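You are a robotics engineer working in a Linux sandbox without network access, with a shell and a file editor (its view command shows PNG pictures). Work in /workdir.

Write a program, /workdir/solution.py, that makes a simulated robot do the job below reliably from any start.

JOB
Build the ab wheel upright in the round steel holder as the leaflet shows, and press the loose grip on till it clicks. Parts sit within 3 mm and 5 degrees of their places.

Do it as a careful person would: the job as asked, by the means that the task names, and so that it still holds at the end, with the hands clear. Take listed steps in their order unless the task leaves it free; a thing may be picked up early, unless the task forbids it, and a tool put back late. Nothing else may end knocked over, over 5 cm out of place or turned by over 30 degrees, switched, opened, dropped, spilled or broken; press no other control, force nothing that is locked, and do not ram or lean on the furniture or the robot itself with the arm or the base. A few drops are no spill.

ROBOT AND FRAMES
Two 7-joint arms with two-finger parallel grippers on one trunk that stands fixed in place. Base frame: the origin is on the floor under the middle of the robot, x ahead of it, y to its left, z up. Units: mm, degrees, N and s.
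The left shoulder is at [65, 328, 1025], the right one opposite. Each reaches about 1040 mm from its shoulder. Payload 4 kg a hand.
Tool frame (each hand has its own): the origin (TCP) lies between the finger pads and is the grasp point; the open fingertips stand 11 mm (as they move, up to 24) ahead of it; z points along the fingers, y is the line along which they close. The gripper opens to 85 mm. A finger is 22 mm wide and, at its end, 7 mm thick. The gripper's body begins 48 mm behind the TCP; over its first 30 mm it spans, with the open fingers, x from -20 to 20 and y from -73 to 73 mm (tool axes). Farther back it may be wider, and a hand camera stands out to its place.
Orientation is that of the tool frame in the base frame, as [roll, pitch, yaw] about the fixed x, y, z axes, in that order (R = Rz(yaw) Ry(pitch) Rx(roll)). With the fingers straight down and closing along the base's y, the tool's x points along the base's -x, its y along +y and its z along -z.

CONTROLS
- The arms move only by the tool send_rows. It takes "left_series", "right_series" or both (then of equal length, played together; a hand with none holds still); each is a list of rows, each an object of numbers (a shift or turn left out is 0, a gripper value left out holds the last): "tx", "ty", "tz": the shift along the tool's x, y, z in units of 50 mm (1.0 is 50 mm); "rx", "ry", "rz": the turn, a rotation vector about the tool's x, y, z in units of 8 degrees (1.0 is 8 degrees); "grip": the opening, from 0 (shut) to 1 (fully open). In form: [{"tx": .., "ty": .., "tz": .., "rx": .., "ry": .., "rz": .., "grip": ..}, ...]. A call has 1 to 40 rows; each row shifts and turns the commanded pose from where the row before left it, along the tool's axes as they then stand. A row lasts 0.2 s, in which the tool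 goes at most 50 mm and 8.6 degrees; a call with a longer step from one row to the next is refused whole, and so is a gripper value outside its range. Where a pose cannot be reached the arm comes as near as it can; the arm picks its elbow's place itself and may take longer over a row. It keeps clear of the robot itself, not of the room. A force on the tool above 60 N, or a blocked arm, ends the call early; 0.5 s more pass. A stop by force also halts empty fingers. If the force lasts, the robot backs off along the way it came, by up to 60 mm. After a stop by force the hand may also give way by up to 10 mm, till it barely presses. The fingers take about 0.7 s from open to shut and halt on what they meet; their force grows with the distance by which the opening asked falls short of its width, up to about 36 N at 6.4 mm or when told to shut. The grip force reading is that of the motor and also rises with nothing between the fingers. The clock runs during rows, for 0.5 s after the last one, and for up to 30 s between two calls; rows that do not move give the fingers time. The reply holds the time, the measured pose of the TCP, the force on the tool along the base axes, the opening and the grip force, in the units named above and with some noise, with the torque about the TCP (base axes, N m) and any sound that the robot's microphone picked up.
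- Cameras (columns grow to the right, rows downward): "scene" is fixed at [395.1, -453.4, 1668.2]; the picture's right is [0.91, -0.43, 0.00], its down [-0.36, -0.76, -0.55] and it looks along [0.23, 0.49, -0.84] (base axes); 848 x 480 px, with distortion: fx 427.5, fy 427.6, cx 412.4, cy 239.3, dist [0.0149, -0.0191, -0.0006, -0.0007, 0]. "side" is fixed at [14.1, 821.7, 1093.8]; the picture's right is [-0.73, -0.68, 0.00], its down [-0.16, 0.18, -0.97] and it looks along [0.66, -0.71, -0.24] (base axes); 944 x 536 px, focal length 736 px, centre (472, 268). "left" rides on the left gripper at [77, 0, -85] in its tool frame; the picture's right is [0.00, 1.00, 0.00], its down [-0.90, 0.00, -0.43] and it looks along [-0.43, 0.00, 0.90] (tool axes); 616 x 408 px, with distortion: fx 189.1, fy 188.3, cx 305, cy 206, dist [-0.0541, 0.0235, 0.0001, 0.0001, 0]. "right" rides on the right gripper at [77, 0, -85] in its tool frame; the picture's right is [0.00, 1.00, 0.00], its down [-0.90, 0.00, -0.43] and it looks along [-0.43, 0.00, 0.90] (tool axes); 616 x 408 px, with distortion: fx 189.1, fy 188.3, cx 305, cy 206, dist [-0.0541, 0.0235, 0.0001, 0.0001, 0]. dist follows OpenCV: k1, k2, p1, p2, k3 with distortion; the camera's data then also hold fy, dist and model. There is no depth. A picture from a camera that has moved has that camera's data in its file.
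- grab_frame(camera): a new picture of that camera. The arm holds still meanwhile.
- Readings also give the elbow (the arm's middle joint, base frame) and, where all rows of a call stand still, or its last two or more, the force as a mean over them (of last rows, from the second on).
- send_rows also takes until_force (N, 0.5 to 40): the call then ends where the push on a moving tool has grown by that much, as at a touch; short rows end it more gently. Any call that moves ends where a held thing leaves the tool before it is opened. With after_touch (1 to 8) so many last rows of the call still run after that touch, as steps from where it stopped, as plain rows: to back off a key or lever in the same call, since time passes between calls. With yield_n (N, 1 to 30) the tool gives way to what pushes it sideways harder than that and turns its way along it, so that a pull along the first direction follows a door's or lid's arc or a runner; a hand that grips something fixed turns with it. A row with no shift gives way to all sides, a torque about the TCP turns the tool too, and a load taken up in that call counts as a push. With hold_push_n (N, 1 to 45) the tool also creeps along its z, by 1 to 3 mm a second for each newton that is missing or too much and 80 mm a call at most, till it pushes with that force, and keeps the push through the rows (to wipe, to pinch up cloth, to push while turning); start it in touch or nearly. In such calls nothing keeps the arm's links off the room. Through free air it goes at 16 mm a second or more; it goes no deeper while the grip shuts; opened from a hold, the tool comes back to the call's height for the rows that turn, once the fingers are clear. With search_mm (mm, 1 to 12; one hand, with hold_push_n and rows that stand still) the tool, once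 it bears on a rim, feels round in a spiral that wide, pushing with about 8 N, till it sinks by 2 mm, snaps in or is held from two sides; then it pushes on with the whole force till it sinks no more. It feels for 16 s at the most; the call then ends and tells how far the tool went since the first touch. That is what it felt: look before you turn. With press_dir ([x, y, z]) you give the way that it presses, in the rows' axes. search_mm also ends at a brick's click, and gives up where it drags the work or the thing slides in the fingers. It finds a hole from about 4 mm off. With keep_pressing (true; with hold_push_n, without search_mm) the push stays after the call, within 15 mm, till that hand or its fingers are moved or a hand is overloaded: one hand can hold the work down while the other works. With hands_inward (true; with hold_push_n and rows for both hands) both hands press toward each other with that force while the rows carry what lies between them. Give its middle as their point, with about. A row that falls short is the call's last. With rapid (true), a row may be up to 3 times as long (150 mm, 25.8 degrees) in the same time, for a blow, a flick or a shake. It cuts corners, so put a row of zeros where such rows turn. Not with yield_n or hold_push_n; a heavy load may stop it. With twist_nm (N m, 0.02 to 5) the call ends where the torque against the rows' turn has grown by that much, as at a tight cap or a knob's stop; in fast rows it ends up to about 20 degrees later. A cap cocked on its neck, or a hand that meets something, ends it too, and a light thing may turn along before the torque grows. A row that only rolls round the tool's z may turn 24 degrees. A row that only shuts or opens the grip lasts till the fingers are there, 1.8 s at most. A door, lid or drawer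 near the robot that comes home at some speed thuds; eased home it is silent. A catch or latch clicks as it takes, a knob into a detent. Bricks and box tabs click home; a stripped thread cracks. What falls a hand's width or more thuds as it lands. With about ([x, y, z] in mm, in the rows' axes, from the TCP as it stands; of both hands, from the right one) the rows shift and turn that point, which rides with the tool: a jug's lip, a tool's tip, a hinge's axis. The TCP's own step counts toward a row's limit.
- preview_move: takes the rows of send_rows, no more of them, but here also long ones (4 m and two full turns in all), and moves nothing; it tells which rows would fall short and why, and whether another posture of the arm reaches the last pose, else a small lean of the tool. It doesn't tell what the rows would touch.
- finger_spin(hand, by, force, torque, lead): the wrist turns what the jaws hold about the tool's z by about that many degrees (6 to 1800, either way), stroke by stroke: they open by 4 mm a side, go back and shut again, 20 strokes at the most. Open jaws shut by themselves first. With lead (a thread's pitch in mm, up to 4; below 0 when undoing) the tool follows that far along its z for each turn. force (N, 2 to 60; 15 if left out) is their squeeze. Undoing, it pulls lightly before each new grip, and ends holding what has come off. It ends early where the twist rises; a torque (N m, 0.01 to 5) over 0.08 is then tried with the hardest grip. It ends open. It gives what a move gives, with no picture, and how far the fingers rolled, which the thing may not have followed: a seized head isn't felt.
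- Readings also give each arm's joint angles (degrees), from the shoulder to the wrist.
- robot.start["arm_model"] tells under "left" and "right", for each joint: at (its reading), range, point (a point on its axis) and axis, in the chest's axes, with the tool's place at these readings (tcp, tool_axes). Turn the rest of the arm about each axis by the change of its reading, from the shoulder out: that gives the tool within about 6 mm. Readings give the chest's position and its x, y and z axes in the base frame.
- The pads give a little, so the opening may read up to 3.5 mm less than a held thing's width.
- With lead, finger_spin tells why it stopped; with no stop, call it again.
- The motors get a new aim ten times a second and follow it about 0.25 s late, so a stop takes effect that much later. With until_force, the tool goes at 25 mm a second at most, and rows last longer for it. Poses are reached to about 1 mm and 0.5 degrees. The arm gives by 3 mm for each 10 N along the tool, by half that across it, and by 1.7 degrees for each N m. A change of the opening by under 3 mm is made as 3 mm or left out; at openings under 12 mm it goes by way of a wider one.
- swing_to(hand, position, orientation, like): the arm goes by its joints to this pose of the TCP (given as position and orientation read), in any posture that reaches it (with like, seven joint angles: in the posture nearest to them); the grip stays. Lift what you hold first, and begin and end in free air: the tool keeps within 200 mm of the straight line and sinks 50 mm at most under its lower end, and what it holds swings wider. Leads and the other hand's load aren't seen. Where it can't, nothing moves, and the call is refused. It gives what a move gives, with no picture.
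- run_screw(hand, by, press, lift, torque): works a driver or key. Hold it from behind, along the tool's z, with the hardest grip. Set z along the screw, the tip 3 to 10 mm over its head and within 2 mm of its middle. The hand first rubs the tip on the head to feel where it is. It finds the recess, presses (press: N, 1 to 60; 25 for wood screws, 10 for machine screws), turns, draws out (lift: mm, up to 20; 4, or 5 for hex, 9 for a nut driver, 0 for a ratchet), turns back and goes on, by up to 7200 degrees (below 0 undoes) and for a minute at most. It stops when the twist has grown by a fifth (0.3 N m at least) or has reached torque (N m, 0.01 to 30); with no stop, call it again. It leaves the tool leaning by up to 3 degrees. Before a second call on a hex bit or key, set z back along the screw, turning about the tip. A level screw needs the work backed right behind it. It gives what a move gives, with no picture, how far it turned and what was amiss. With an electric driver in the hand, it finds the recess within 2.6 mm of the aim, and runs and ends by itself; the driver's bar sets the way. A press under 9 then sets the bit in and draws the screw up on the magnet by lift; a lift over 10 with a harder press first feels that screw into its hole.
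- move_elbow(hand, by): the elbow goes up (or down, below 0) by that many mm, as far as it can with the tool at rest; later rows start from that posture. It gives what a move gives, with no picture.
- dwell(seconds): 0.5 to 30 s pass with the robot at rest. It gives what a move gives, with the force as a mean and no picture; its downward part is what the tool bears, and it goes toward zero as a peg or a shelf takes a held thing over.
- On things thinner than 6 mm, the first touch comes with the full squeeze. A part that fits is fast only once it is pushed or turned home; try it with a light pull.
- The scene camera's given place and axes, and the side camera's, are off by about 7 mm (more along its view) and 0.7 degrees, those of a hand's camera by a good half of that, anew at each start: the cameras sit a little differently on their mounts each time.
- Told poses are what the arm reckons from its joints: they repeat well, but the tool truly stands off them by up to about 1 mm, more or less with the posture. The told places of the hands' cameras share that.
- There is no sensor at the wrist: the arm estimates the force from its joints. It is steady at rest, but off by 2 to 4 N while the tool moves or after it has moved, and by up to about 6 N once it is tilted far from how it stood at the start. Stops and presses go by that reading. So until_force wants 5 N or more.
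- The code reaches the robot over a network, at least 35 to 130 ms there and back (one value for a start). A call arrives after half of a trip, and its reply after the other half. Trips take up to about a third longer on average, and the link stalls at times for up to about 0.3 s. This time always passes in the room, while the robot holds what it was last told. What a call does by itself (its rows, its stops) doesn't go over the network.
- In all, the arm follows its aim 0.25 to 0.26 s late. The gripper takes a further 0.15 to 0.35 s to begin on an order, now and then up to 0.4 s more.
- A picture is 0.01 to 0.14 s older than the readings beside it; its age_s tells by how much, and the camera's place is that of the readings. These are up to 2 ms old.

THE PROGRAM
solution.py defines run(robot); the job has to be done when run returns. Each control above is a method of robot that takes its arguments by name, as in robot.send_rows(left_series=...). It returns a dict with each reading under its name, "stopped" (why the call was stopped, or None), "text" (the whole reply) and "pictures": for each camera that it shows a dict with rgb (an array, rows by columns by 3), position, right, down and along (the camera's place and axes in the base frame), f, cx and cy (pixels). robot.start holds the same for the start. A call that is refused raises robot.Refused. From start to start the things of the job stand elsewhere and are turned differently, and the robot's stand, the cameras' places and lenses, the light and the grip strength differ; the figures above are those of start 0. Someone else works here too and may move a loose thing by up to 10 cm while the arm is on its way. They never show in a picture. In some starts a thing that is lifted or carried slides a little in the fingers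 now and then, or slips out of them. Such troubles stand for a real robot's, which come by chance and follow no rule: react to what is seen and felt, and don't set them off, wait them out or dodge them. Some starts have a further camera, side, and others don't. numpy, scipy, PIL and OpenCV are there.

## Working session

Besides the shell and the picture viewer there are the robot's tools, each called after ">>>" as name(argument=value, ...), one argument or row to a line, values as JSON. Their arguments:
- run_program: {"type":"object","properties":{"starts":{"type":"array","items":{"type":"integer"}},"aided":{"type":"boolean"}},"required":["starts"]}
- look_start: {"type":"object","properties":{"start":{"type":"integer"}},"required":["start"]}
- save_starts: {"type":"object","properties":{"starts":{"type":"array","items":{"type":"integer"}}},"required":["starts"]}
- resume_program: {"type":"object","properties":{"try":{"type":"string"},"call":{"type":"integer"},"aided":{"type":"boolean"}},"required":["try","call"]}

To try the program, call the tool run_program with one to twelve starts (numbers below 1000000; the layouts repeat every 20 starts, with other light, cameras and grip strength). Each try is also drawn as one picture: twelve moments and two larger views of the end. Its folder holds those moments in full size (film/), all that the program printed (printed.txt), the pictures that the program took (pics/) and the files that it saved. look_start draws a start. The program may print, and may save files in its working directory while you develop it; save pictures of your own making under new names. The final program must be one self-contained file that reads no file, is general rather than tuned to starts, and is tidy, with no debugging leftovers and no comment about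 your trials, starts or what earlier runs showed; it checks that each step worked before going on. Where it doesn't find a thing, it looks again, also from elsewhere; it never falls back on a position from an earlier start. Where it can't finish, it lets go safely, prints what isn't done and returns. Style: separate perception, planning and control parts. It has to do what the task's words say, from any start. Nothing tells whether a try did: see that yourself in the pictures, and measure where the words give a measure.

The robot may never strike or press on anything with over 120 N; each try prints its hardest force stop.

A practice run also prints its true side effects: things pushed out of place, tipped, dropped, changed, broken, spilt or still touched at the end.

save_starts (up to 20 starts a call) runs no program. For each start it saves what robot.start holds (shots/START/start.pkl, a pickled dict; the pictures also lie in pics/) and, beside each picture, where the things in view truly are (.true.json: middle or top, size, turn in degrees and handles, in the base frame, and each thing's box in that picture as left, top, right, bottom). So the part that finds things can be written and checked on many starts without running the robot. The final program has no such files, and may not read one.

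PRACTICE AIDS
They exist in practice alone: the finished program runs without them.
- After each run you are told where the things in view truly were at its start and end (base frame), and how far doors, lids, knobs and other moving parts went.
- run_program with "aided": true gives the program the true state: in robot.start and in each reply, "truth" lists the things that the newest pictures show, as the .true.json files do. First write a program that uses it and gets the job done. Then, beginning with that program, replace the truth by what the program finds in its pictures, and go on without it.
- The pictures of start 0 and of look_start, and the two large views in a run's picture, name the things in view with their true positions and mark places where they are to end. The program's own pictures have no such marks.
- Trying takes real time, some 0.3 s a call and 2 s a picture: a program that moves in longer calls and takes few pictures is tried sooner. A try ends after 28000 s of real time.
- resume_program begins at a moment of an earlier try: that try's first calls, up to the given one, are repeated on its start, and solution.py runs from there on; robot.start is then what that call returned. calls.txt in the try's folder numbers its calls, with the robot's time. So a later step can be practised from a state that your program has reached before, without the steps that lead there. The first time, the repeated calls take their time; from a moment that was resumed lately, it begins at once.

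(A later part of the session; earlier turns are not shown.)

```bash
cd /workdir; cat src/2_perception.py
```

```text
# ==================================================================================================
# Perception
# ==================================================================================================

@dataclass
class Camera:
    """What is known of a hand's camera."""
    place: np.ndarray = None    # where it is told to be, in the tool frame
    mount: Frame = Frame()      # how it sits off that place
    bloom: float = 0.3          # by how many pixels its blur widens a thing


class View:
    """A picture from a hand's camera, with the place that it was taken from."""

    def __init__(self, picture, camera, tool, in_the_way):
        axes = np.array([picture["right"], picture["down"], picture["along"]], float).T
        self.camera = camera
        self.told = Frame(tool @ camera.place, Rotation.from_matrix(axes).as_matrix())
        self.frame = self.told @ camera.mount
        self.focal = np.array([picture["f"], picture.get("fy", picture["f"])], float)
        self.centre = np.array([picture["cx"], picture["cy"]], float)
        self.distortion = np.array(picture.get("dist", np.zeros(5)), float)
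        image = np.asarray(picture["rgb"], np.float32)[..., :3]
        self.image = image * np.float32(180.0 / max(np.percentile(image.mean(2), 90), 20.0))
        self.in_the_way = list(in_the_way)

    def allow_for_squash(self, tool, ratio):
        """Bends the view so that a part which the fingers flatten by this ratio seems round."""
        squash = np.eye(3) + (ratio - 1) * np.outer(tool.axes[:, 1], tool.axes[:, 1])
        eye = tool.p + np.linalg.solve(squash, self.frame.p - tool.p)
        self.frame = Frame(eye, squash @ self.frame.axes)

    def project(self, points, frame=None):
        q = (frame or self.frame).inverse() @ points
        depth = np.maximum(q[..., 2], 1e-3)
        x, y = np.clip(q[..., 0] / depth, -4, 4), np.clip(q[..., 1] / depth, -4, 4)
        k1, k2, p1, p2, k3 = self.distortion
        r2 = x * x + y * y
        gain = 1 + r2 * (k1 + r2 * (k2 + r2 * k3))
        bent = np.stack([x * gain + 2 * p1 * x * y + p2 * (r2 + 2 * x * x),
                         y * gain + 2 * p2 * x * y + p1 * (r2 + 2 * y * y)], -1)
        return bent * self.focal + self.centre

    def point_at(self, pixel, height):
        """The point at this height that a pixel shows."""
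        bent = (np.asarray(pixel, float) - self.centre) / self.focal
        straight = cv2.undistortPoints(bent.reshape(1, 1, 2), np.eye(3), self.distortion).ravel()
        ray = self.frame.axes @ np.append(straight, 1.0)
        return self.frame.p + ray * (height - self.frame.p[2]) / min(ray[2], -1e-3)

    def colours(self, pixels):
        """The colours at a two-dimensional array of pixels."""
        return cv2.remap(self.image, pixels.astype(np.float32), None, cv2.INTER_LINEAR)

    def shows(self, points, solids=()):
        """Which points are in the picture and hidden neither by a hand nor by these solids."""
        pixels = self.project(points)
        seen = ((pixels > 3) & (pixels < np.array(self.image.shape[1::-1]) - 4)).all(1)
        for solid in [*self.in_the_way, *(solid.grown(-0.6) for solid in solids)]:
            seen[seen] = ~solid.hides(self.frame.p, points[seen])
        return seen


def has_colour(rgb, name):
    r, g, b = np.moveaxis(rgb / (rgb.max(-1, keepdims=True) + 15), -1, 0)
    if name == "red":
        return (r - np.maximum(g, b) > 0.3) & (np.abs(g - b) < 0.25)
    if name == "yellow":
        return (g - b > 0.33) & (r - g < 0.4) & (r > 0.9 * g)
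    if name == "blue":
        return (b - r > 0.33) & (b - g > 0.15)
    if name == "black":
        return rgb.mean(-1) < 100
    return (np.abs(r - b) < 0.28) & (rgb.mean(-1) > (110 if name == "white" else 35))


# --- fitting a thing's edges to pictures

def circle(radius, height, count):
    """Points on a circle about z, and the outward direction at each."""
    angles = (np.arange(count) + 0.5) * 2 * np.pi / count
    outward = np.stack([np.cos(angles), np.sin(angles), np.zeros(count)], 1)
    return outward * radius + UP * height, outward


def edge_samples(edge, eye):
    """Points on an edge as the eye sees it, each with its tangent and the way off the thing."""
    count = int(np.clip(2.5 * edge.radius, 28, 96))
    if isinstance(edge, Rim):
        points, outward = circle(edge.radius, edge.height, count)
        if eye[2] > edge.height:
            yield points, np.cross(UP, outward), -outward if edge.inner else outward
        return
    for end in edge.ends:
        height, way = (edge.low, -1) if end == "low" else (edge.high, 1)
        points, outward = circle(edge.radius, height, count)
        wall_seen = ((eye - points) * outward).sum(1) > 0
        on = wall_seen != ((eye[2] - height) * way > 0)
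        yield points[on], np.cross(UP, outward[on]), outward[on] + way * UP
    distance = np.hypot(eye[0], eye[1])
    heights = np.arange(edge.low + 6, edge.high - 5.9, 3.5)
    if distance > edge.radius * 1.05 and len(heights) > 1:
        for side in (-1, 1):
            outward = level(bearing(eye) + side * np.degrees(np.arccos(edge.radius / distance)))
            points = outward * edge.radius + heights[:, None] * UP
            yield points, np.tile(UP, (len(points), 1)), np.tile(outward, (len(points), 1))


@dataclass
class Matches:
    """Points on a thing's edges, and where one picture shows each along the edge's normal."""
    view: View
    local: np.ndarray
    normals: np.ndarray
    pixels: np.ndarray
    contrast: np.ndarray

    @property
    def trust(self):
        return np.minimum(self.contrast / 25, 1) * 250 / max(len(self.local), 60)

    def misses(self, frame, camera=None):
        return ((self.view.project(frame @ self.local, camera) - self.pixels) * self.normals).sum(1)


def match_edges(view, thing, reach, others=()):
    """Seeks each edge within `reach` pixels of where it should be; None if too few are in view."""
    frame = thing.frame
    eye = frame.inverse() @ view.frame.p
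    groups = [(*group, np.tile(edge.tint, (len(group[0]), 1)))
              for edge in thing.kind.edges for group in edge_samples(edge, eye)]
    if not groups:
        return None
    local, tangents, ways, tints = (np.concatenate(column) for column in zip(*groups))
    seen = view.shows(frame @ local, [*thing.solids, *others])
    if seen.sum() < 12:
        return None
    local, tangents, ways, tints = local[seen], tangents[seen], ways[seen], tints[seen]

    pixels = view.project(frame @ local)
    along = unit(view.project(frame @ (local + 0.1 * tangents)) - pixels)
    normals = along[:, ::-1] * (1, -1)
    off = view.project(frame @ (local + 0.1 * ways)) - pixels
    normals *= np.where((off * normals).sum(1) < 0, -1, 1)[:, None]

    steps = np.arange(-reach - 1.5, reach + 1.6, 0.5)
    lines = pixels[:, None] + steps[:, None] * normals[:, None]
    colours = sum(view.colours(lines + k * along[:, None]) for k in (-0.8, 0, 0.8)) / 3
    levels = np.einsum("nsc,nc->ns", colours, tints)
    drop = levels[:, :-4] - levels[:, 4:]
    before, here, after, steps = drop[:, :-2], drop[:, 1:-1], drop[:, 2:], steps[3:-3]
    peaks = np.where((here >= before) & (here > after), np.maximum(here, 0), 0)
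    best = np.arange(len(local)), (peaks * np.exp(-0.5 * (steps / reach) ** 2)).argmax(1)
    bend = np.minimum(before[best] - 2 * here[best] + after[best], -1e-6)
    offsets = steps[best[1]] + np.clip(0.25 * (before[best] - after[best]) / bend, -0.25, 0.25)
    found = pixels + (offsets - view.camera.bloom * thing.kind.bright)[:, None] * normals
    return Matches(view, local, normals, found, peaks[best])


def colour_share(view, thing, others=()):
    """How much of the thing's least convincing mark has its colour in the picture."""
    shares = [1.0]
    for radius, height, colour in thing.kind.marks:
        points = thing.frame @ circle(radius, height, 32)[0]
        points = points[view.shows(points, [*thing.solids, *others])]
        if len(points) >= 8:
            shares.append(has_colour(view.colours(view.project(points)[None]), colour).mean())
    return min(shares)


@dataclass(eq=False)
class Sighting(Thing):
    support: float = 0.0    # the share of the expected edge that the pictures show
    in_view: int = 0        # how many points of that edge were not hidden


def fit_pose(guess, views, spread, others=(), axes=None, reach=6.0, slack=0.4):
    """Moves a thing from a guess till its edges lie on those in the pictures.

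    spread: how far it may be from the guess, as shifts along and turns about `axes`.
    slack: how far each camera but the first may be from where it is thought to be.
    The thing may look a little fatter or thinner than it is; that is fitted too, as the last value.
    """
    pivot = Frame(guess.middle, axes)
    attached = pivot.inverse() @ guess.frame
    spread = np.concatenate([spread, np.full(3 * len(views) - 3, slack), [0.15]])

    def placings(values):
        frame = pivot @ small_motion(values) @ attached
        shifts = np.concatenate([np.zeros(3), values[6:-1]]).reshape(-1, 3)
        return [Thing(guess.kind, frame.shifted(shift)) for shift in shifts]

    def misses(values):
        pairs = zip(matched, placings(values))
        return np.concatenate([m.misses(thing.frame) for m, thing in pairs if m]) + values[-1]

    values = np.zeros(len(spread))
    for width in (reach, reach, (reach + 2) / 2, 2.0, 2.0):
        matched = [match_edges(v, t, width, others) for v, t in zip(views, placings(values))]
        if not any(matched):
            return Sighting(guess.kind, guess.frame)
        trust, miss = np.concatenate([m.trust for m in matched if m]), misses(values)
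        slopes = np.stack([misses(values + 0.01 * step) - miss
                           for step in np.eye(len(values))], 1) / 0.01
        change = np.zeros(len(values))
        for scale in np.geomspace(width, max(width / 6, 0.4), 5):
            weights = trust / (1 + ((miss + slopes @ change) / scale) ** 2) ** 2
            change = -np.linalg.solve((slopes.T * weights) @ slopes + np.diag(spread ** -2.0),
                                      slopes.T @ (weights * miss) + values / spread ** 2)
        values = values + change
    contrast = np.concatenate([m.contrast for m in matched if m])
    support = np.mean((np.abs(misses(values)) < 0.9) & (contrast > 8))
    colour = max(colour_share(m.view, t, others) for m, t in zip(matched, placings(values)) if m)
    return Sighting(guess.kind, placings(values)[0].frame, support * min(colour / 0.6, 1),
                    len(contrast))


def clearest(sightings):
    return max(sightings, key=lambda sighting: sighting.support)


# --- things that lie about

LEVEL = (15, 15, 1.0, 0.3, 0.3, 5)    # spreads for a thing that rests level, and for one that leans
ASKEW = (15, 15, 8, 8, 8, 5)
CLEAR = 0.7                           # the support from which a sighting is believed


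def fit_resting(guess, view, others=(), reach=5.0):
    flat = fit_pose(guess, [view], LEVEL, others, reach=reach)
    if flat.support > 0.85 or flat.support < 0.15:
        return flat
    askew = fit_pose(guess, [view], ASKEW, others, reach=reach)
    return askew if askew.support > flat.support + 0.15 else flat


def turned_to_spokes(view, wheel):
    """A wheel's frame, turned about its axis till x runs along a spoke."""
    rings = [circle(radius, WHEEL.height - 1, 180) for radius in range(28, 58, 4)]
    points, outward = (np.concatenate(column) for column in zip(*rings))
    points = wheel.frame @ points
    red = has_colour(view.colours(view.project(points)[None])[0], "red") & view.shows(points)
    brightness = view.colours(view.project(points)[None])[0] @ RED * red
    weights = np.maximum(brightness - np.percentile(brightness, 65), 0)
    phases = np.arctan2(outward[:, 1], outward[:, 0]) * 360 / SPOKE_ANGLE
    offset = np.angle((weights * np.exp(1j * phases)).sum(), deg=True) * SPOKE_ANGLE / 360
    return wheel.frame @ Frame(axes=turn(UP, offset))


def flat_guesses(view, kind, floor, count=6):
    """Places where the picture, laid flat at the height of the thing's face, shows its rims."""
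    rims = [e if isinstance(e, Rim) else Rim(e.radius, e.high, e.tint) for e in kind.edges]
    cell, half = 2.0, 260
    steps = np.arange(-half, half + 1) * cell
    ground = np.stack(np.meshgrid(steps, steps, [0.0], indexing="ij"), -1)[:, :, 0]
    ground = ground + (*view.frame.p[:2], floor + rims[0].height)
    flat = cv2.GaussianBlur(view.colours(view.project(ground)), (0, 0), 0.8)
    score = np.zeros(flat.shape[:2], np.float32)
    for rim in rims:
        slope_x, slope_y = np.gradient(flat @ np.float32(rim.tint))
        for point, outward in zip(*circle(rim.radius / cell, 0, 24)):
            drop = (slope_x * outward[0] + slope_y * outward[1]) * (1 if rim.inner else -1)
            vote = np.tanh(drop / 6).astype(np.float32) * rim.radius
            shift = np.float32([[1, 0, -point[1]], [0, 1, -point[0]]])
            score += cv2.warpAffine(vote, shift, score.shape)
    peaks = np.argwhere((score == cv2.dilate(score, np.ones((11, 11)))) & (score > 0))
    peaks = peaks[np.argsort(-score[peaks[:, 0], peaks[:, 1]])[:count]]
    return [Frame((*ground[i, j, :2], floor)) for i, j in peaks]


def foam_guesses(view, kind, floor):
    """Standing and lying poses in which the thing's foam covers a blue patch of the picture."""
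    foam, _, flange = kind.edges
    middle = (foam.low + foam.high) / 2
    corners = np.concatenate([circle(foam.radius, h, 16)[0] for h in (foam.low, foam.high)])
    flange_points = circle(flange.radius - 2, (flange.low + flange.high) / 2, 12)[0]
    blue = has_colour(view.image, "blue").astype(np.uint8)
    count, labels, stats, centres = cv2.connectedComponentsWithStats(blue)
    lying = CRADLE_HEIGHT if kind is AXLE else (foam.radius + flange.radius) / 2
    poses = [(UP, middle)] + [(level(heading), lying) for heading in range(0, 360, 6)]
    found = []
    for label in np.flatnonzero(stats[1:, cv2.CC_STAT_AREA] > 100) + 1:
        patch, rated = labels == label, []
        for axis, height in poses:
            foot = view.point_at(centres[label], floor + height) - middle * axis
            frame = Frame(foot).pointed(axis)
            cover = np.zeros(blue.shape, np.uint8)
            pixels = np.clip(view.project(frame @ corners), -2000, 2000)
            cv2.fillConvexPoly(cover, cv2.convexHull(np.round(pixels).astype(np.int32)), 1)
            shared = np.count_nonzero(cover[patch])
            overlap = shared / (np.count_nonzero(cover) + stats[label, cv2.CC_STAT_AREA] - shared)
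            dark = has_colour(view.colours(view.project(frame @ flange_points)[None]), "black")
            rated.append((overlap + 0.3 * dark.mean(), overlap, frame))
        best = [rated[0]] + sorted(rated[1:], key=lambda r: -r[0])[:3]
        found += [frame for _, overlap, frame in best if overlap > 0.4]
    return found


def detect(kind, views, floor, others=()):
    """The things of a kind that the pictures show at rest, the best attested first."""
    guesses = foam_guesses if kind in (AXLE, GRIP) else flat_guesses
    rated = []
    for view in views:
        for frame in guesses(view, kind, floor):
            seen = fit_resting(Thing(kind, frame), view, others, reach=4.0)
            if seen.support < CLEAR or seen.in_view < 32 or seen.clashes(others):
                continue
            checks = [fit_pose(seen, [v], LEVEL, others) for v in views if v is not view]
            nearness = 1 - np.linalg.norm(view.frame.p - seen.middle) / 2000
            rating = seen.support * nearness + sum(c.support - 0.5 for c in checks if c.in_view) / 4
            rated.append((rating, seen))
    found = []
    for rating, seen in sorted(rated, key=lambda r: -r[0]):
        if rating > 0.55 and not seen.clashes(solids_of(found)):
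            found.append(seen)
    return found


def resting_height(kind, table):
    return table + (0 if kind is HOLDER else TRAY_FLOOR)


def find_things(wanted, known, views, table):
    """As many of the wanted things as the pictures show. A ring may also have fallen on a wheel."""
    found = []

    def seek(kind, floor, accept):
        missing = wanted.count(kind) - sum(thing.kind is kind for thing in found)
        if missing:
            seen = detect(kind, views, floor, solids_of(known + found))
            found.extend(islice(filter(accept, seen), missing))

    for kind in (WHEEL, HOLDER, AXLE, GRIP, SPACER, COLLAR):
        seek(kind, resting_height(kind, table), lambda thing: True)
    for wheel, kind in product([t for t in known + found if t.kind is WHEEL], (SPACER, COLLAR)):
        seek(kind, wheel.top, lambda ring: np.linalg.norm(ring.middle - wheel.middle) < 80)
    return found


def find_again(thing, view, floor, others=(), within=160.0):
    """The thing as a new picture shows it, at its old place or near it; None if it doesn't."""
    seen = fit_resting(thing, view, others)
    if seen.in_view and seen.support < 0.85:
        seen = clearest([seen] + [
            other for other in detect(thing.kind, [view], floor, others)
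            if np.linalg.norm(other.middle - thing.middle) < within
            and other.support > min(seen.support + 0.15, 0.85)])
    return seen if seen.support > CLEAR else None


# --- what is on the axle, what the hand holds, and where its camera sits

def fit_seated(part, views, others):
    """The part on its seat, or None. The loose grip may also stand higher, not yet pressed home."""
    rises = (0, 4, 8, 14, 20, 28, 36) if part.kind is GRIP else (0,)
    seen = clearest(fit_pose(Thing(part.kind, part.frame.shifted(UP * rise)), views,
                             (0.7, 0.7, 1, 0.3, 0.3, 0.1), others, reach=2.0) for rise in rises)
    return seen if seen.support > 0.35 else None


def fit_held(guess, views, tool_axes, others):
    """A part in the fingers: it can slide between the pads and swing about the line through them."""
    spread = (6, 1.5, 6, 1, 3 if guess.kind in (COLLAR, SPACER) else 6, 1)
    seen = fit_pose(guess, views, spread, others, tool_axes)
    if seen.support > 0.8:
        return seen
    pivot = Frame(guess.middle, tool_axes)
    starts = [Thing(guess.kind, pivot.shifted(-UP * sink) @ Frame(axes=turn(Y, swing))
                    @ pivot.inverse() @ guess.frame)
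              for sink, swing in product((0, 8, 16), (0, -8, 8, -18, 18))]
    better = clearest(fit_pose(start, views, spread, others, tool_axes) for start in starts)
    return better if better.support > seen.support + 0.05 else seen


def calibrate(cameras, views, landmarks, table):
    """Finds how the cameras sit, from their looks at things that lie flat; gives the table's height.

    Each look may be off a little by itself, as an arm knows its pose only so well.
    """
    spreads = [np.tile([5, 5, 5, 0.4, 0.4, 0.4, 0.15], (len(cameras), 1)), np.full((1, 1), 20),
               np.full((len(landmarks), 2), 50),
               np.tile([0.45, 0.45, 0.45, 0.05, 0.05, 0.05], (len(views), 1))]
    spread = np.concatenate([part.ravel() for part in spreads])
    owners = [[camera is view.camera for camera in cameras].index(True) for view in views]

    def unpack(values):
        parts = np.split(values, np.cumsum([part.size for part in spreads])[:-1])
        mounts, rise, shifts, wobbles = (p.reshape(s.shape) for p, s in zip(parts, spreads))
        places = [Frame(t.frame.p + (*shift, rise.item())) for t, shift in zip(landmarks, shifts)]
        eyes = [view.told @ small_motion(mounts[owner]) @ small_motion(wobble)
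                for view, owner, wobble in zip(views, owners, wobbles)]
        return mounts, rise.item(), places, eyes

    def misses(values):
        mounts, _, places, eyes = unpack(values)
        edges = [np.sqrt(m.trust) * (m.misses(places[j], eyes[i]) + mounts[owners[i], 6])
                 for i, j, m in matched]
        return np.concatenate([*edges, values / spread])

    values = np.zeros(len(spread))
    for reach in (10.0, 4.0):
        matched, (_, _, places, eyes) = [], unpack(values)
        for (i, view), (j, thing) in product(enumerate(views), enumerate(landmarks)):
            view.frame, others = eyes[i], solids_of(landmarks, but=thing)
            guess = Thing(thing.kind, places[j])
            seen = fit_pose(guess, [view], (10, 10, 4, 0.01, 0.01, 0.01), others, reach=reach)
            m = match_edges(view, seen, 1.5, others) if seen.support > 0.85 else None
            if m:
                m.contrast *= np.abs(m.misses(seen.frame)) < 1.0
                matched.append((i, j, m))
        values = least_squares(misses, values, x_scale=spread, loss="soft_l1", f_scale=2,
                               max_nfev=12).x
    mounts, rise, _, _ = unpack(values)
    for camera, mount in zip(cameras, mounts):
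        camera.mount, camera.bloom = small_motion(mount), camera.bloom + mount[6]
    return table + rise
```

```bash
cd /workdir; cat src/3_planning.py
```

```text
# ==================================================================================================
# Planning
# ==================================================================================================

ORDER = (AXLE, COLLAR, WHEEL, SPACER, WHEEL, COLLAR, GRIP)    # the leaflet's steps, from below

SHOULDER = np.array([65.0, 328.0, 1025.0])    # the left one; a side is 1 for left, -1 for right
WRIST = np.array([0.0, 0.0, -310.0])          # in the tool frame
EASY_HEADING = -65.0    # for the left hand: pointing inward, which keeps the wrist off the trunk
HOVER = 115.0           # the fingertips' height above the table while a part is sighted
HEADROOM = 40.0         # for a part that arrives over the stack, and may have slid in the fingers
GAP = 6.0               # for a part that has been measured there


class Scene:
    """What is known of the table: the holder with what is on it, and the parts that lie about."""

    def __init__(self):
        self.table = TABLE_HEIGHT
        self.stack = []
        self.loose = []

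    @property
    def things(self):
        return self.stack + self.loose

    @property
    def to_do(self):
        return ORDER[max(len(self.stack) - 1, 0):]

    @property
    def landmark(self):
        """The thing in the stack that shows best where the axle stands."""
        return [thing for thing in self.stack if thing.kind in (HOLDER, WHEEL)][-1]

    @property
    def top(self):
        return max(thing.top for thing in self.stack)

    @property
    def seat(self):
        """The height at which the next part's foot comes to rest."""
        heights = [FLANGE_TOP if t.kind is AXLE else t.kind.height for t in self.stack[1:]]
        return self.table + HOLDER_FLOOR + sum(heights)

    def on_axis(self, height):
        return Frame((*self.stack[0].frame.p[:2], height))

    def near_axis(self, thing):
        return np.linalg.norm((thing.middle - self.stack[0].middle)[:2]) < 20

    def outward(self, point):
        """The level direction that leads away from the stack."""
        return unit((point - self.stack[0].middle) * (1, 1, 0)) if self.stack else np.zeros(3)

    def shift_stack(self, by):
        for thing in self.stack:
            thing.frame = thing.frame.shifted(by)

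    def obstacles(self, but=None):
        return solids_of(self.things, but) + [box((0, 1500), (-1500, 1500), (0, self.table))]

    @property
    def backdrop(self):
        """The space behind the holder, where the leaflet leans on its stand: best kept out of."""
        slab = box((0, 200), (-330, 190), (0, 300)).placed(Frame((130, 0, 0), turn(Y, 27)))
        return [slab.placed(self.on_axis(self.table))] if self.stack else []


@dataclass(frozen=True)
class Hold:
    """How a kind of part is taken, with the hand coming from its -x side."""
    width: float         # what the pads close on
    opening: float       # with which the fingers come and go
    leans: tuple         # from the part's axis, so that the hand passes beside the axle; best first
    on_part: tuple       # this point of the part ...
    on_tool: tuple       # ... lies at this point of the tool
    give: float = 4.0    # by how much the pads and the part may yield to the squeeze

    def tool(self, lean):
        return Frame(self.on_part, leaning(0, lean)) @ Frame(self.on_tool).inverse()

    @property
    def narrowest(self):
        return self.width - self.give


def low_corner(width):
    """The middle between the corners of the pads that are lowest when the hand leans."""
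    return -FINGER_WIDTH / 2, 0, fingertip_reach(width)


HOLDS = {
    AXLE: Hold(19, 40, (70, 90, 55), (0, 0, 121.5), (0, 0, 12)),    # by the rod, at its balance
    COLLAR: Hold(36, 48, (50, 62), (0, 0, 3.2), low_corner(36)),
    SPACER: Hold(48, 60, (50, 62), (0, 0, 3.2), low_corner(48)),
    WHEEL: Hold(10, 20, (30, 45), (-42.5, 0, 8), low_corner(10)),   # by a spoke
    GRIP: Hold(31, 52, (50, 70), (0, 0, 58), (0, 0, 12), give=18),
}
LYING_GRIP = Hold(31, 52, (72, 90, 58), (0, 0, 50), (0, 0, 14), give=18)


def hold_for(thing):
    lying = abs(thing.frame.z[2]) < 0.5
    return LYING_GRIP if thing.kind is GRIP and lying else HOLDS[thing.kind]


@lru_cache(maxsize=None)
def hand_skin(opening):
    return np.concatenate([solid.skin() for solid in hand_solids(opening)])


def body_of(opening, held=None):
    """Points all over a hand and what it holds, in the tool frame."""
    carried = [solid.skin() for solid in held.solids] if held else []
    return np.concatenate([hand_skin(round(opening)), *carried])


def clearances(body, pose, obstacles):
    """How far a body is from each obstacle."""
    points = pose @ body
    return np.array([solid.distance(points).min() if solid.distance(pose.p[None])[0] < 360 else 100
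                     for solid in obstacles])


def clearance(body, pose, obstacles):
    return clearances(body, pose, obstacles).min(initial=100)


def awkwardness(side, pose, heading):
    """A cost for a tool pose: the arm folded or stretched too far, the hand turned from its ease."""
    span = np.linalg.norm(pose @ WRIST - SHOULDER * (1, side, 1))
    return max(0.0, 360 - span, span - 640) + 0.5 * abs(wrapped(heading - side * EASY_HEADING))


def heading_of(pose):
    """The heading of a tool pose, by the line along which its fingers close."""
    return bearing(np.cross(UP, pose.axes[:, 1]))


def steps_between(start, goal, step, degrees):
    distance, angle = start.apart(goal)
    count = max(int(np.ceil(max(distance / step, angle / degrees))), 1)
    return [start.toward(goal, (k + 1) / count) for k in range(count)]


def steps_along(start, way, step, degrees):
    legs = zip([start, *way], way)
    return [pose for a, b in legs for pose in steps_between(a, b, step, degrees)]


def routes(scene, start, goal, body, obstacles):
    """Free ways from one tool pose to another: straight, or as low as may be over what is between.

    The hand may first step back from the stack, and it may turn after it has risen or meanwhile.
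    """
    at_ends = np.minimum(clearances(body, start, obstacles), clearances(body, goal, obstacles))
    margins = np.minimum(at_ends, 32) - 2

    def is_free(way):
        poses = steps_along(start, way, 15, 6)
        return all((clearances(body, pose, obstacles) > margins).all() for pose in poses)

    yield from filter(is_free, [[goal]])
    back = start.shifted(70 * scene.outward(start.p) + 30 * UP)
    for first, axes in product((start, back), (start.axes, goal.axes)):
        heights = max(first.p[2], goal.p[2]) + np.array([0, 50, 100, 170, 250])
        ways = ([first, Frame(first.p, axes).at_height(h), goal.at_height(h), goal] for h in heights)
        yield from islice(filter(is_free, ways), 1)


def exits(scene, pose, height):
    """Poses in free air from which an arm can swing: above this one, or upright, or not so high."""
    places = (pose.p, pose.p + 70 * scene.outward(pose.p))
    turns = (pose.axes, leaning(heading_of(pose), 0))
    return [Frame(place, axes).at_height(max(height - less, pose.p[2]))
            for less, place, axes in product((0, 100), places, turns)]


def grasps(scene, part, side, obstacles, avoid=()):
    """For each way to take a part, the tool poses that sight, grasp and raise it; easiest first."""
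    hold = hold_for(part)
    down = -UP @ part.frame.axes
    if part.kind is WHEEL:
        turns = np.arange(0, 360, SPOKE_ANGLE)
    elif abs(down[2]) < 0.5:
        turns = bearing(down) + np.array([0, -20, 20])
    else:
        turns = np.arange(0, 360, 10)
    body = body_of(hold.opening)

    def cost(pose):
        return (awkwardness(side, pose, heading_of(pose)) + 80 * abs(pose.axes[2, 1])
                - 2 * min(clearance(body, pose, scene.backdrop), 0)
                + sum(150 for heading in avoid if abs(wrapped(heading_of(pose) - heading)) < 25))

    part_top = max(solid.skin()[:, 2].max() for solid in part.solids)
    for lean in hold.leans:
        poses = [part.frame @ Frame(axes=turn(UP, angle)) @ hold.tool(lean) for angle in turns]
        for grasp in sorted(poses, key=cost):
            lowest = (grasp @ body)[:, 2].min()
            hover = grasp.shifted(UP * (max(scene.table + HOVER, part_top + 25) - lowest))
            if all(clearance(body, p, obstacles) > 2.5 for p in steps_between(hover, grasp, 15, 6)):
                yield hover, grasp, grasp.shifted(UP * 160)


def over_axis(scene, held, heading):
    """The tool pose that holds a part upright just over the top of the stack."""
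    return scene.on_axis(scene.top + GAP) @ Frame(axes=turn(UP, heading)) @ held.frame.inverse()


def placings(scene, held, side):
    """Tool poses over the axis, each with the pose on the seat below it; easiest first.

    A second wheel has its spokes over those of the first.
    """
    headings = np.arange(-180, 180, 5)
    if held.kind is WHEEL and scene.landmark.kind is WHEEL:
        headings = bearing(scene.landmark.frame.axes[:, 0]) + np.arange(0, 360, SPOKE_ANGLE)
    overs = [over_axis(scene, held, heading) for heading in headings]
    pairs = [(over.shifted(UP * (HEADROOM - GAP)), over.shifted(UP * (scene.seat - scene.top - GAP)))
             for over in overs]
    return sorted(pairs, key=lambda p: max(awkwardness(side, pose, heading_of(pose)) for pose in p))


def threading_offsets():
    """Where a part is tried, from the axis: on it, once more on it, then in two rings round it."""
    rings = [2.5 * level(h) for h in (0, 180, 90, 270)] + [4.5 * level(h) for h in (45, 225, 135, 315)]
    return [np.zeros(3)] * 2 + rings


def free_drop(body, pose, drop, obstacles):
    """How much of a drop the hand can make without touching anything."""
    for depth in np.arange(1.0, drop + 1):
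        if clearance(body, pose.shifted(-UP * depth), obstacles) < 1.5:
            return depth - 1
    return drop


def camera_pose(camera, heading, lean):
    """The tool pose that puts its camera at a place."""
    return Frame(camera, leaning(heading, lean)) @ Frame(CAMERA_PLACE).inverse()


def viewpoints(target, side, away, above, lean):
    """Tool poses whose camera faces a point from so far away and above; easiest first."""
    poses = [(camera_pose(target - away * level(heading) + UP * (above + extra), heading, lean),
              heading, extra)
             for heading in range(-130, 131, 10) for extra in (0, 40, 80)]
    poses.sort(key=lambda p: awkwardness(side, p[0], p[1]) + p[2])
    return [pose for pose, _, _ in poses]


def watching_poses(scene, side):
    """For the idle hand: it sees the top of the stack and what comes over it from the side."""
    height = max(scene.top + 130, scene.table + 255) if len(scene.stack) < 2 else scene.table + 390
    return viewpoints(scene.on_axis(height).p, side, 235, 0, 65)


def inspection_poses(scene, side):
    """For the working hand: it looks down on the stack, held much as it is when it brings a part."""
    return viewpoints(scene.on_axis(scene.top).p, side, 115, 165, 45)


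def calibration_poses(target, side):
    """Looks at one place in well-spread turns of the hand; for each, some poses to choose from."""
    for heading, lean in ((-45, 10), (-60, 60), (-120, 50), (-110, 15)):
        poses = []
        for distance, swerve in product((240, 300, 360), (0, -20, 20, -40)):
            facing = side * (heading + swerve)
            camera = target - distance * leaning(facing, lean - 17)[:, 2]
            poses.append(camera_pose(camera, facing, lean))
        yield sorted(poses, key=lambda pose: awkwardness(side, pose, side * EASY_HEADING) // 30)


def survey_poses(scene, side):
    """Looks straight down on one side of the table; the later ones are for what the first miss."""
    places = ((440, 290, 450), (590, 240, 430), (470, 520, 430), (360, 200, 470))
    return [camera_pose((x, side * y, scene.table + z), 0, 25) for x, y, z in places]


def easy_posture(side, pose):
    """Joint angles near those of an arm that reaches a pose with its elbow up."""
    return [-side * bearing(pose.p - SHOULDER * (1, side, 1)), 10.0, 0.0, 100.0, 0.0, 55.0, 0.0]
```

```bash
cd /workdir; cat src/4_control.py
```

```text
# ==================================================================================================
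# Control
# ==================================================================================================

ROW_MM, ROW_DEGREES, ROWS_A_CALL = 50.0, 8.0, 40
ATTEMPTS = 8            # at each part
PRESSES = (15, 25, 38)  # the pushes tried on the loose grip, N
STEADY = 3.0            # a thing seen this near to where it was last seen has not moved


class Setback(Exception):
    """A step did not work out. The part can be tried again after a new look at the table."""


class Slip(Setback):
    """The part has left the fingers."""


class NoWay(Setback):
    """An arm finds no way to where it is needed. The other one may."""


class Impasse(Exception):
    """The job can't go on."""


class Link:
    """The robot, its latest readings, and whether its microphone has heard a click."""

    def __init__(self, robot):
        self.robot = robot
        self.readings = robot.start
        self.clicked = False

    def call(self, control, **arguments):
        self.readings = getattr(self.robot, control)(**arguments)
        self.clicked |= any(word in str(self.readings.get("heard")) for word in ("snap", "click"))
        return self.readings["stopped"]


class Hand:
    """One arm with its gripper and camera."""

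    def __init__(self, link, name):
        self.link, self.name = link, name
        self.side = 1 if name == "left" else -1
        self.camera = Camera()
        self.aim = self.pose    # the commanded pose, from which rows count
        self.held = None        # the part in the fingers, in the tool frame
        self.other = None

    @property
    def pose(self):
        angles = self.link.readings[f"{self.name}_orientation"]
        return Frame(self.link.readings[f"{self.name}_position"],
                     Rotation.from_euler("xyz", angles, degrees=True).as_matrix())

    @property
    def width(self):
        return float(np.clip(self.link.readings[f"{self.name}_width"], 0, FULL_OPENING))

    @property
    def load(self):
        """The part in the fingers, in the base frame."""
        return Thing(self.held.kind, self.pose @ self.held.frame)

    @property
    def body(self):
        return body_of(self.width, self.held)

    def solids(self, with_camera=True):
        return [solid.placed(self.pose) for solid in hand_solids(self.width, with_camera)]

    def look(self):
        picture = self.link.robot.grab_frame(camera=self.name)["pictures"][self.name]
        if self.camera.place is None:
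            self.camera.place = self.pose.inverse() @ picture["position"]
        hands = self.solids(with_camera=False) + self.other.solids()
        return View(picture, self.camera, self.pose, [solid.grown(1.5) for solid in hands])

    def rows(self, way, step, degrees):
        poses = [self.aim, *steps_along(self.aim, way, step, degrees)]
        values = [(*(a.inverse() @ b.p) / ROW_MM, *a.turn_to(b) / ROW_DEGREES)
                  for a, b in zip(poses, poses[1:])]
        return [dict(zip(("tx", "ty", "tz", "rx", "ry", "rz"), map(float, v))) for v in values]

    def send(self, rows, **options):
        """Plays rows and tells why they were stopped, if they were. Notices a part that is lost."""
        stopped = None
        while rows and not stopped:
            stopped = self.link.call("send_rows", **{f"{self.name}_series": rows[:ROWS_A_CALL]},
                                     **options)
            rows = rows[ROWS_A_CALL:]
        if stopped:
            self.aim = self.pose
        if self.held and self.width < HOLDS[self.held.kind].narrowest - 1:
            self.held, self.aim = None, self.pose
            raise Slip("it slipped out of the fingers")
        return stopped

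    def can_follow(self, way):
        rows = self.rows(way, 1000, 90)
        reply = self.link.robot.preview_move(**{f"{self.name}_series": rows})
        return "every row is in reach" in reply["text"]

    def move(self, *way, step=35.0, **options):
        """Goes through the poses; False if it was stopped or fell short."""
        if self.send(self.rows(way, step, ROW_DEGREES * 0.9), **options):
            return False
        distance, angle = self.pose.apart(way[-1])
        self.aim = way[-1] if distance < 3.5 and angle < 2 else self.pose
        return distance < 12 and angle < 4

    def shift(self, by, **options):
        return self.move(self.aim.shifted(by), **options)

    def centre(self, point, target):
        """Brings a point of the tool onto a target, against the stiction of the joints."""
        for _ in range(3):
            miss = target - self.pose @ point
            if np.linalg.norm(miss[:2]) < 0.5 and abs(miss[2]) < 1:
                break
            self.shift(miss)

    def swing(self, pose):
        """Goes to a pose by the joints, with the elbow up; False if it can't."""
        angles = Rotation.from_matrix(pose.axes).as_euler("xyz", degrees=True)
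        try:
            stopped = self.link.call("swing_to", hand=self.name, position=pose.p.tolist(),
                                     orientation=angles.tolist(), like=easy_posture(self.side, pose))
        except self.link.robot.Refused:
            return False
        self.aim = self.pose if stopped else pose
        return not stopped

    def open(self, opening):
        self.held = None
        if abs(self.width - opening) > 2:
            self.send([{"grip": min(opening / FULL_OPENING, 1.0)}])

    def shut(self):
        self.send([{"grip": 0.0}])

    def press_down(self, force):
        """Pushes straight down till the tool bears this force."""
        self.send([{}] * 10, hold_push_n=force, press_dir=(-UP @ self.aim.axes).tolist())
        self.aim = self.pose


class Job:
    """The steps of the job. One hand works and the other watches; they swap as the parts lie."""

    def __init__(self, robot):
        self.link = Link(robot)
        self.hands = left, right = Hand(self.link, "left"), Hand(self.link, "right")
        left.other, right.other = right, left
        self.scene = Scene()
        self.worker = left
        self.sighted_by = None      # the hand that has measured where the stack stands
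        self.disagreement = None    # how far the watching hand sees the stack off the working one
        self.taken_from = None      # where the present part lay, once it has been picked up
        self.tried = []             # the headings at which the present part was taken to no avail

    @property
    def watcher(self):
        return self.worker.other

    # --- getting about

    def obstacles(self, hand, but=None):
        return self.scene.obstacles(but) + hand.other.solids()

    def try_ways(self, hand, choices):
        obstacles = self.obstacles(hand) + self.scene.backdrop
        for choice in choices:
            for way in routes(self.scene, hand.aim, choice[0], hand.body, obstacles):
                if hand.can_follow([*way, *choice[1:]]):
                    if not hand.move(*way, way[-1]):
                        raise Setback("the arm was stopped on its way")
                    return choice
        return None

    def travel(self, hand, choices):
        """Goes to the first pose of the first choice whose later poses are in reach from there."""
        choices = list(islice(choices, 8))
        choice = self.try_ways(hand, choices)
        if choice is None and choices:
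            high = self.scene.table + (480 if hand.held else 400)
            if self.try_ways(hand, [[pose] for pose in exits(self.scene, hand.aim, high)]):
                if any(hand.swing(first.at_height(high)) for first, *_ in choices[:3]):
                    choice = self.try_ways(hand, choices)
        if choice is None:
            raise NoWay("the arm finds no way there")
        return choice

    def go_to_look(self, hand, poses):
        """Takes the camera to the first of the poses that is free and in reach."""
        hand.open(FULL_OPENING)
        obstacles = self.obstacles(hand) + self.scene.backdrop
        self.travel(hand, ([p] for p in poses if clearance(hand.body, p, obstacles) > 20))

    # --- looking

    def survey(self):
        """Finds the holder and the parts still to be put on, from more places while any is missing."""
        scene, views = self.scene, []
        self.sighted_by = None
        for poses in zip(*(survey_poses(scene, hand.side) for hand in self.hands)):
            for hand, pose in zip(self.hands, poses):
                with suppress(Setback):
                    self.go_to_look(hand, [pose, pose.shifted(UP * 60)])
            views += [hand.look() for hand in self.hands]
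            if len(scene.stack) > 1:
                offsets = (self.stack_offset(view) for view in views[-2:])
                scene.shift_stack(next((by for by in offsets if by is not None), 0))
            wanted = list(scene.to_do) + [HOLDER] * (len(scene.stack) < 2)
            built = [] if HOLDER in wanted else scene.stack
            found = find_things(wanted, built, views, scene.table)
            scene.stack = built or [thing for thing in found if thing.kind is HOLDER]
            scene.loose = [thing for thing in found if thing.kind is not HOLDER]
            if len(found) == len(wanted):
                break
        if not scene.stack:
            raise Impasse("the holder is not to be seen")
        return views

    def prepare(self):
        """Finds everything, and measures how each camera sits on its hand."""
        scene = self.scene
        for hand in self.hands:
            hand.swing(survey_poses(scene, hand.side)[0])
        views = self.survey()
        flat = [Thing(t.kind, Frame(t.frame.p).at_height(resting_height(t.kind, scene.table)))
                for t in scene.things if t.kind not in (AXLE, GRIP)]
        for hand in self.hands:
            wheel = max(flat, key=lambda t: (t.kind is WHEEL, hand.side * t.frame.p[1]))
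            for poses in calibration_poses(wheel.middle, hand.side):
                with suppress(Setback):
                    self.go_to_look(hand, poses)
                    views.append(hand.look())
            self.go_to_look(hand, survey_poses(scene, hand.side))
        scene.table = calibrate([hand.camera for hand in self.hands], views, flat, scene.table)
        self.survey()

    def stack_offset(self, view, others=()):
        """How far a picture shows the stack off where it is thought to be; None if not at all."""
        landmark = self.scene.landmark
        hiding = solids_of(self.scene.things, but=landmark) + list(others)
        seen = fit_pose(landmark, [view], (10, 10, 1.5, 0.3, 0.3, 0.1), hiding)
        if seen.support < CLEAR:
            seen = find_again(landmark, view, landmark.frame.p[2], others)
        return None if seen is None else (seen.middle - landmark.middle) * (1, 1, 0)

    def sight_stack(self):
        """Both hands look at the stack till it is seen to stand still; gives their pictures."""
        scene = self.scene
        for _ in range(4):
            self.go_to_look(self.watcher, watching_poses(scene, self.watcher.side))
            self.go_to_look(self.worker, inspection_poses(scene, self.worker.side))
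            own, watched = self.worker.look(), self.watcher.look()
            offset = self.stack_offset(own)
            if offset is None:
                break
            scene.shift_stack(offset)
            apart = self.stack_offset(watched)
            if np.linalg.norm(offset) > STEADY:
                continue
            if scene.landmark.kind is WHEEL:
                scene.landmark.frame = turned_to_spokes(own, scene.landmark)
            self.sighted_by = self.worker
            self.disagreement = apart if apart is not None and np.linalg.norm(apart) < 6 else None
            return [own, *self.brought_to_agree(watched)]
        raise Setback("the stack is not seen to stand still")

    def brought_to_agree(self, watched):
        """The watching hand's picture as the working hand would place it, if that is known."""
        if self.disagreement is None:
            return []
        watched.frame = watched.frame.shifted(-self.disagreement)
        return [watched]

    def resight(self, part):
        """Measures a part anew with the working hand, and its neighbours too; gives how far it moved."""
        scene, view, before = self.scene, self.worker.look(), part.middle
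        for thing in sorted(scene.loose, key=lambda t: t is not part):
            if np.linalg.norm(thing.middle - before) > 220:
                continue
            others = solids_of(scene.things, but=thing)
            seen = find_again(thing, view, resting_height(thing.kind, scene.table), others)
            if seen:
                thing.frame = turned_to_spokes(view, seen) if thing.kind is WHEEL else seen.frame
            elif thing is part:
                raise Setback("it is no longer where it was")
        return np.linalg.norm(part.middle - before)

    def sight_load(self):
        """Measures how the part sits in the fingers, and follows the stack if that has moved."""
        scene, hand = self.scene, self.worker
        views = [hand.look(), *self.brought_to_agree(self.watcher.look())]
        for watched in views[1:]:
            drift = self.stack_offset(watched, hand.load.solids)
            if drift is not None and np.linalg.norm(drift) > STEADY:
                scene.shift_stack(drift)
        ratio = hand.width / HOLDS[hand.held.kind].width
        for view in views if ratio < 0.85 else []:
            view.allow_for_squash(hand.pose, ratio)
        seen = fit_held(hand.load, views, hand.pose.axes, solids_of(scene.things))
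        if seen.support < 0.45:
            raise Setback("it doesn't sit in the fingers as it should")
        hand.held.frame = hand.pose.inverse() @ seen.frame

    # --- handling a part

    def take(self, part):
        """Closes the working hand on a part, after a look from above and one between the fingers."""
        scene, hand = self.scene, self.worker
        moved = np.inf
        for _ in range(6):
            hand.open(hold_for(part).opening)
            obstacles = self.obstacles(hand, but=part)
            grasp = self.travel(hand, grasps(scene, part, hand.side, obstacles, self.tried))[1]
            if moved < STEADY:
                break
            moved = self.resight(part)
        else:
            raise Setback("it doesn't stay in one place")

        self.tried.append(heading_of(grasp))
        if not hand.move(grasp, step=5, until_force=8):
            if hand.pose.apart(grasp)[0] > 4:
                raise Setback("the fingers met something")
            grasp = grasp.at_height(hand.pose.p[2] + 1.5)
        hand.centre(np.zeros(3), grasp.p)
        seen = fit_pose(part, [hand.look()], (4, 4, 1, 0.3, 0.3, 0.3), solids_of(scene.things, part))
        if seen.in_view and (seen.support < 0.4 or np.linalg.norm(seen.middle - part.middle) > 5):
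            raise Setback("it is not between the fingers")
        hand.shut()
        hold = hold_for(part)
        if not hold.narrowest < hand.width < hold.width + 2.5:
            raise Setback("the fingers did not close on it")
        scene.loose.remove(part)
        self.taken_from = part.frame
        hand.held = Thing(part.kind, hand.pose.inverse() @ part.frame)

    def lift(self):
        """Draws the part straight up off its peg."""
        if not self.worker.shift(UP * 25, step=8):
            raise Setback("it doesn't come up")

    def bring_over_axis(self, offset):
        """Holds the part upright over the axis, by how it is seen to sit in the fingers."""
        scene, hand = self.scene, self.worker
        for _ in range(5):
            self.sight_load()
            goal = over_axis(scene, hand.held, bearing(hand.load.frame.pointed(UP).axes[:, 0]))
            distance, angle = hand.pose.apart(goal)
            if distance > 6 or angle > 3:
                self.travel(hand, [[goal]])
            else:
                hand.move(hand.aim @ hand.pose.inverse() @ goal)
                hand.centre(hand.held.frame.p, scene.on_axis(scene.top + GAP).p + offset)
                return
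        raise Setback("it doesn't come to rest over the axis")

    def thread(self):
        """Gets the part's foot past the top of the stack, feeling round the axis if it bears on it."""
        scene, hand = self.scene, self.worker
        self.travel(hand, placings(scene, hand.held, hand.side))
        for offset in threading_offsets():
            self.bring_over_axis(offset)
            hand.shift(-UP * (GAP + 14), step=2, until_force=6)
            if hand.load.frame.p[2] < scene.top - 9:
                return
            hand.shift(UP * (scene.top + GAP - hand.load.frame.p[2]), step=5)
        raise Setback("it doesn't go on")

    def lower(self):
        """Slides the part down to its seat, or as near to it as the hand can follow."""
        scene, hand = self.scene, self.worker
        kind = hand.held.kind
        drop = hand.load.frame.p[2] - scene.seat - {AXLE: -4, GRIP: -1}.get(kind, 1.5)
        drop = free_drop(body_of(HOLDS[kind].width), hand.pose, drop, solids_of(scene.stack))
        hand.shift(-UP * drop, step=4, until_force=8)

    def press_home(self):
        """Pushes the loose grip down, ever more firmly, till it clicks."""
        for force in PRESSES:
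            if not self.link.clicked:
                self.worker.press_down(force)

    def let_go(self):
        """Opens the fingers and draws them back the way they point."""
        hand = self.worker
        hand.open(HOLDS[hand.held.kind].opening)
        hand.shift(-70 * hand.aim.z, step=15)

    def put_back(self):
        """Brings the part in the fingers back to where it was taken from."""
        scene, hand = self.scene, self.worker
        if scene.near_axis(hand.load):
            hand.shift(UP * max(scene.top + GAP - hand.load.frame.p[2], 0), step=10)
        down = self.taken_from @ hand.held.frame.inverse()
        self.travel(hand, [[down.shifted(UP * 50), down]])

    def free_hand(self):
        """After a setback: leaves the working hand empty and up in the clear."""
        scene, hand = self.scene, self.worker
        with suppress(Setback):
            if hand.held and not scene.near_axis(Thing(hand.held.kind, self.taken_from)):
                self.put_back()
        with suppress(Setback):
            if hand.held:
                lowest = (hand.pose @ hand.body)[:, 2].min()
                hand.shift(UP * (scene.table - lowest), step=4, until_force=6)
        if hand.width < 70:
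            hand.open(max(hand.width + 12, 20))
            hand.shift(-30 * hand.aim.z + UP * 40, step=12, until_force=15)

    # --- the job

    def check_seat(self, kind):
        """Looks whether the next part is on its seat, and for the grip, has clicked. If so, it
        joins the stack."""
        scene = self.scene
        part = Thing(kind, scene.on_axis(scene.seat))
        scene.stack.append(part)
        try:
            views = self.sight_stack()
        except Setback:
            return False
        finally:
            scene.stack.pop()
        seen = fit_seated(part, views, solids_of(scene.things))
        if seen and (kind is not GRIP or self.link.clicked):
            scene.stack.append(part)
        elif seen:
            scene.loose = [seen]
        return seen is not None

    def add(self, kind, far_hand):
        """One attempt at the next part, with the hand on its side of the stack or with the other."""
        scene = self.scene
        parts = [thing for thing in scene.loose if thing.kind is kind]
        if len(parts) < scene.to_do.count(kind):
            raise Setback("it is not to be seen")
        part = max(parts, key=lambda thing: self.worker.side * thing.middle[1])
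        on_rod = kind is GRIP and scene.near_axis(part) and part.top > scene.top
        if not on_rod:
            nearer = self.hands[0 if part.middle[1] > scene.landmark.middle[1] else 1]
            self.worker = nearer.other if far_hand else nearer
        if self.sighted_by is not self.worker:
            self.sight_stack()
        self.take(part)
        if not on_rod:
            self.link.clicked = False
            self.lift()
            self.thread()
        self.lower()
        if kind is GRIP:
            self.press_home()
        self.let_go()

    def put_on(self, kind):
        """Tries a part till it is seen in its place; after a setback it looks where things are."""
        scene, height = self.scene, len(self.scene.stack)
        self.tried, self.taken_from, astray, far_hand = [], None, False, False
        for _ in range(ATTEMPTS):
            try:
                if astray:
                    self.free_hand()
                    if self.taken_from is None or not self.check_seat(kind):
                        self.survey()
                if len(scene.stack) == height:
                    self.add(kind, far_hand)
                    if not self.check_seat(kind):
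                        self.survey()
                astray = False
            except Setback as setback:
                print(f"{kind.name}: {setback}")
                astray, far_hand = True, far_hand != isinstance(setback, NoWay)
                if isinstance(setback, Slip):
                    self.tried = []
            if len(scene.stack) > height:
                print(f"{kind.name}: in its place")
                return
        raise Impasse(f"the {kind.name} could not be put on")

    def stand_clear(self):
        """Lets go of whatever is still held, and takes both hands up and away."""
        self.free_hand()
        for hand in (self.worker, self.watcher):
            with suppress(Setback):
                self.go_to_look(hand, survey_poses(self.scene, hand.side))


def run(robot):
    job = Job(robot)
    try:
        job.prepare()
        for kind in ORDER:
            job.put_on(kind)
        print("The ab wheel is built.")
    except (Setback, Impasse, robot.Refused) as trouble:
        left = ", ".join(kind.name for kind in job.scene.to_do)
        print(f"Not finished: {trouble}. Still to be put on: {left}.")
    with suppress(robot.Refused):
        job.stand_clear()
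```

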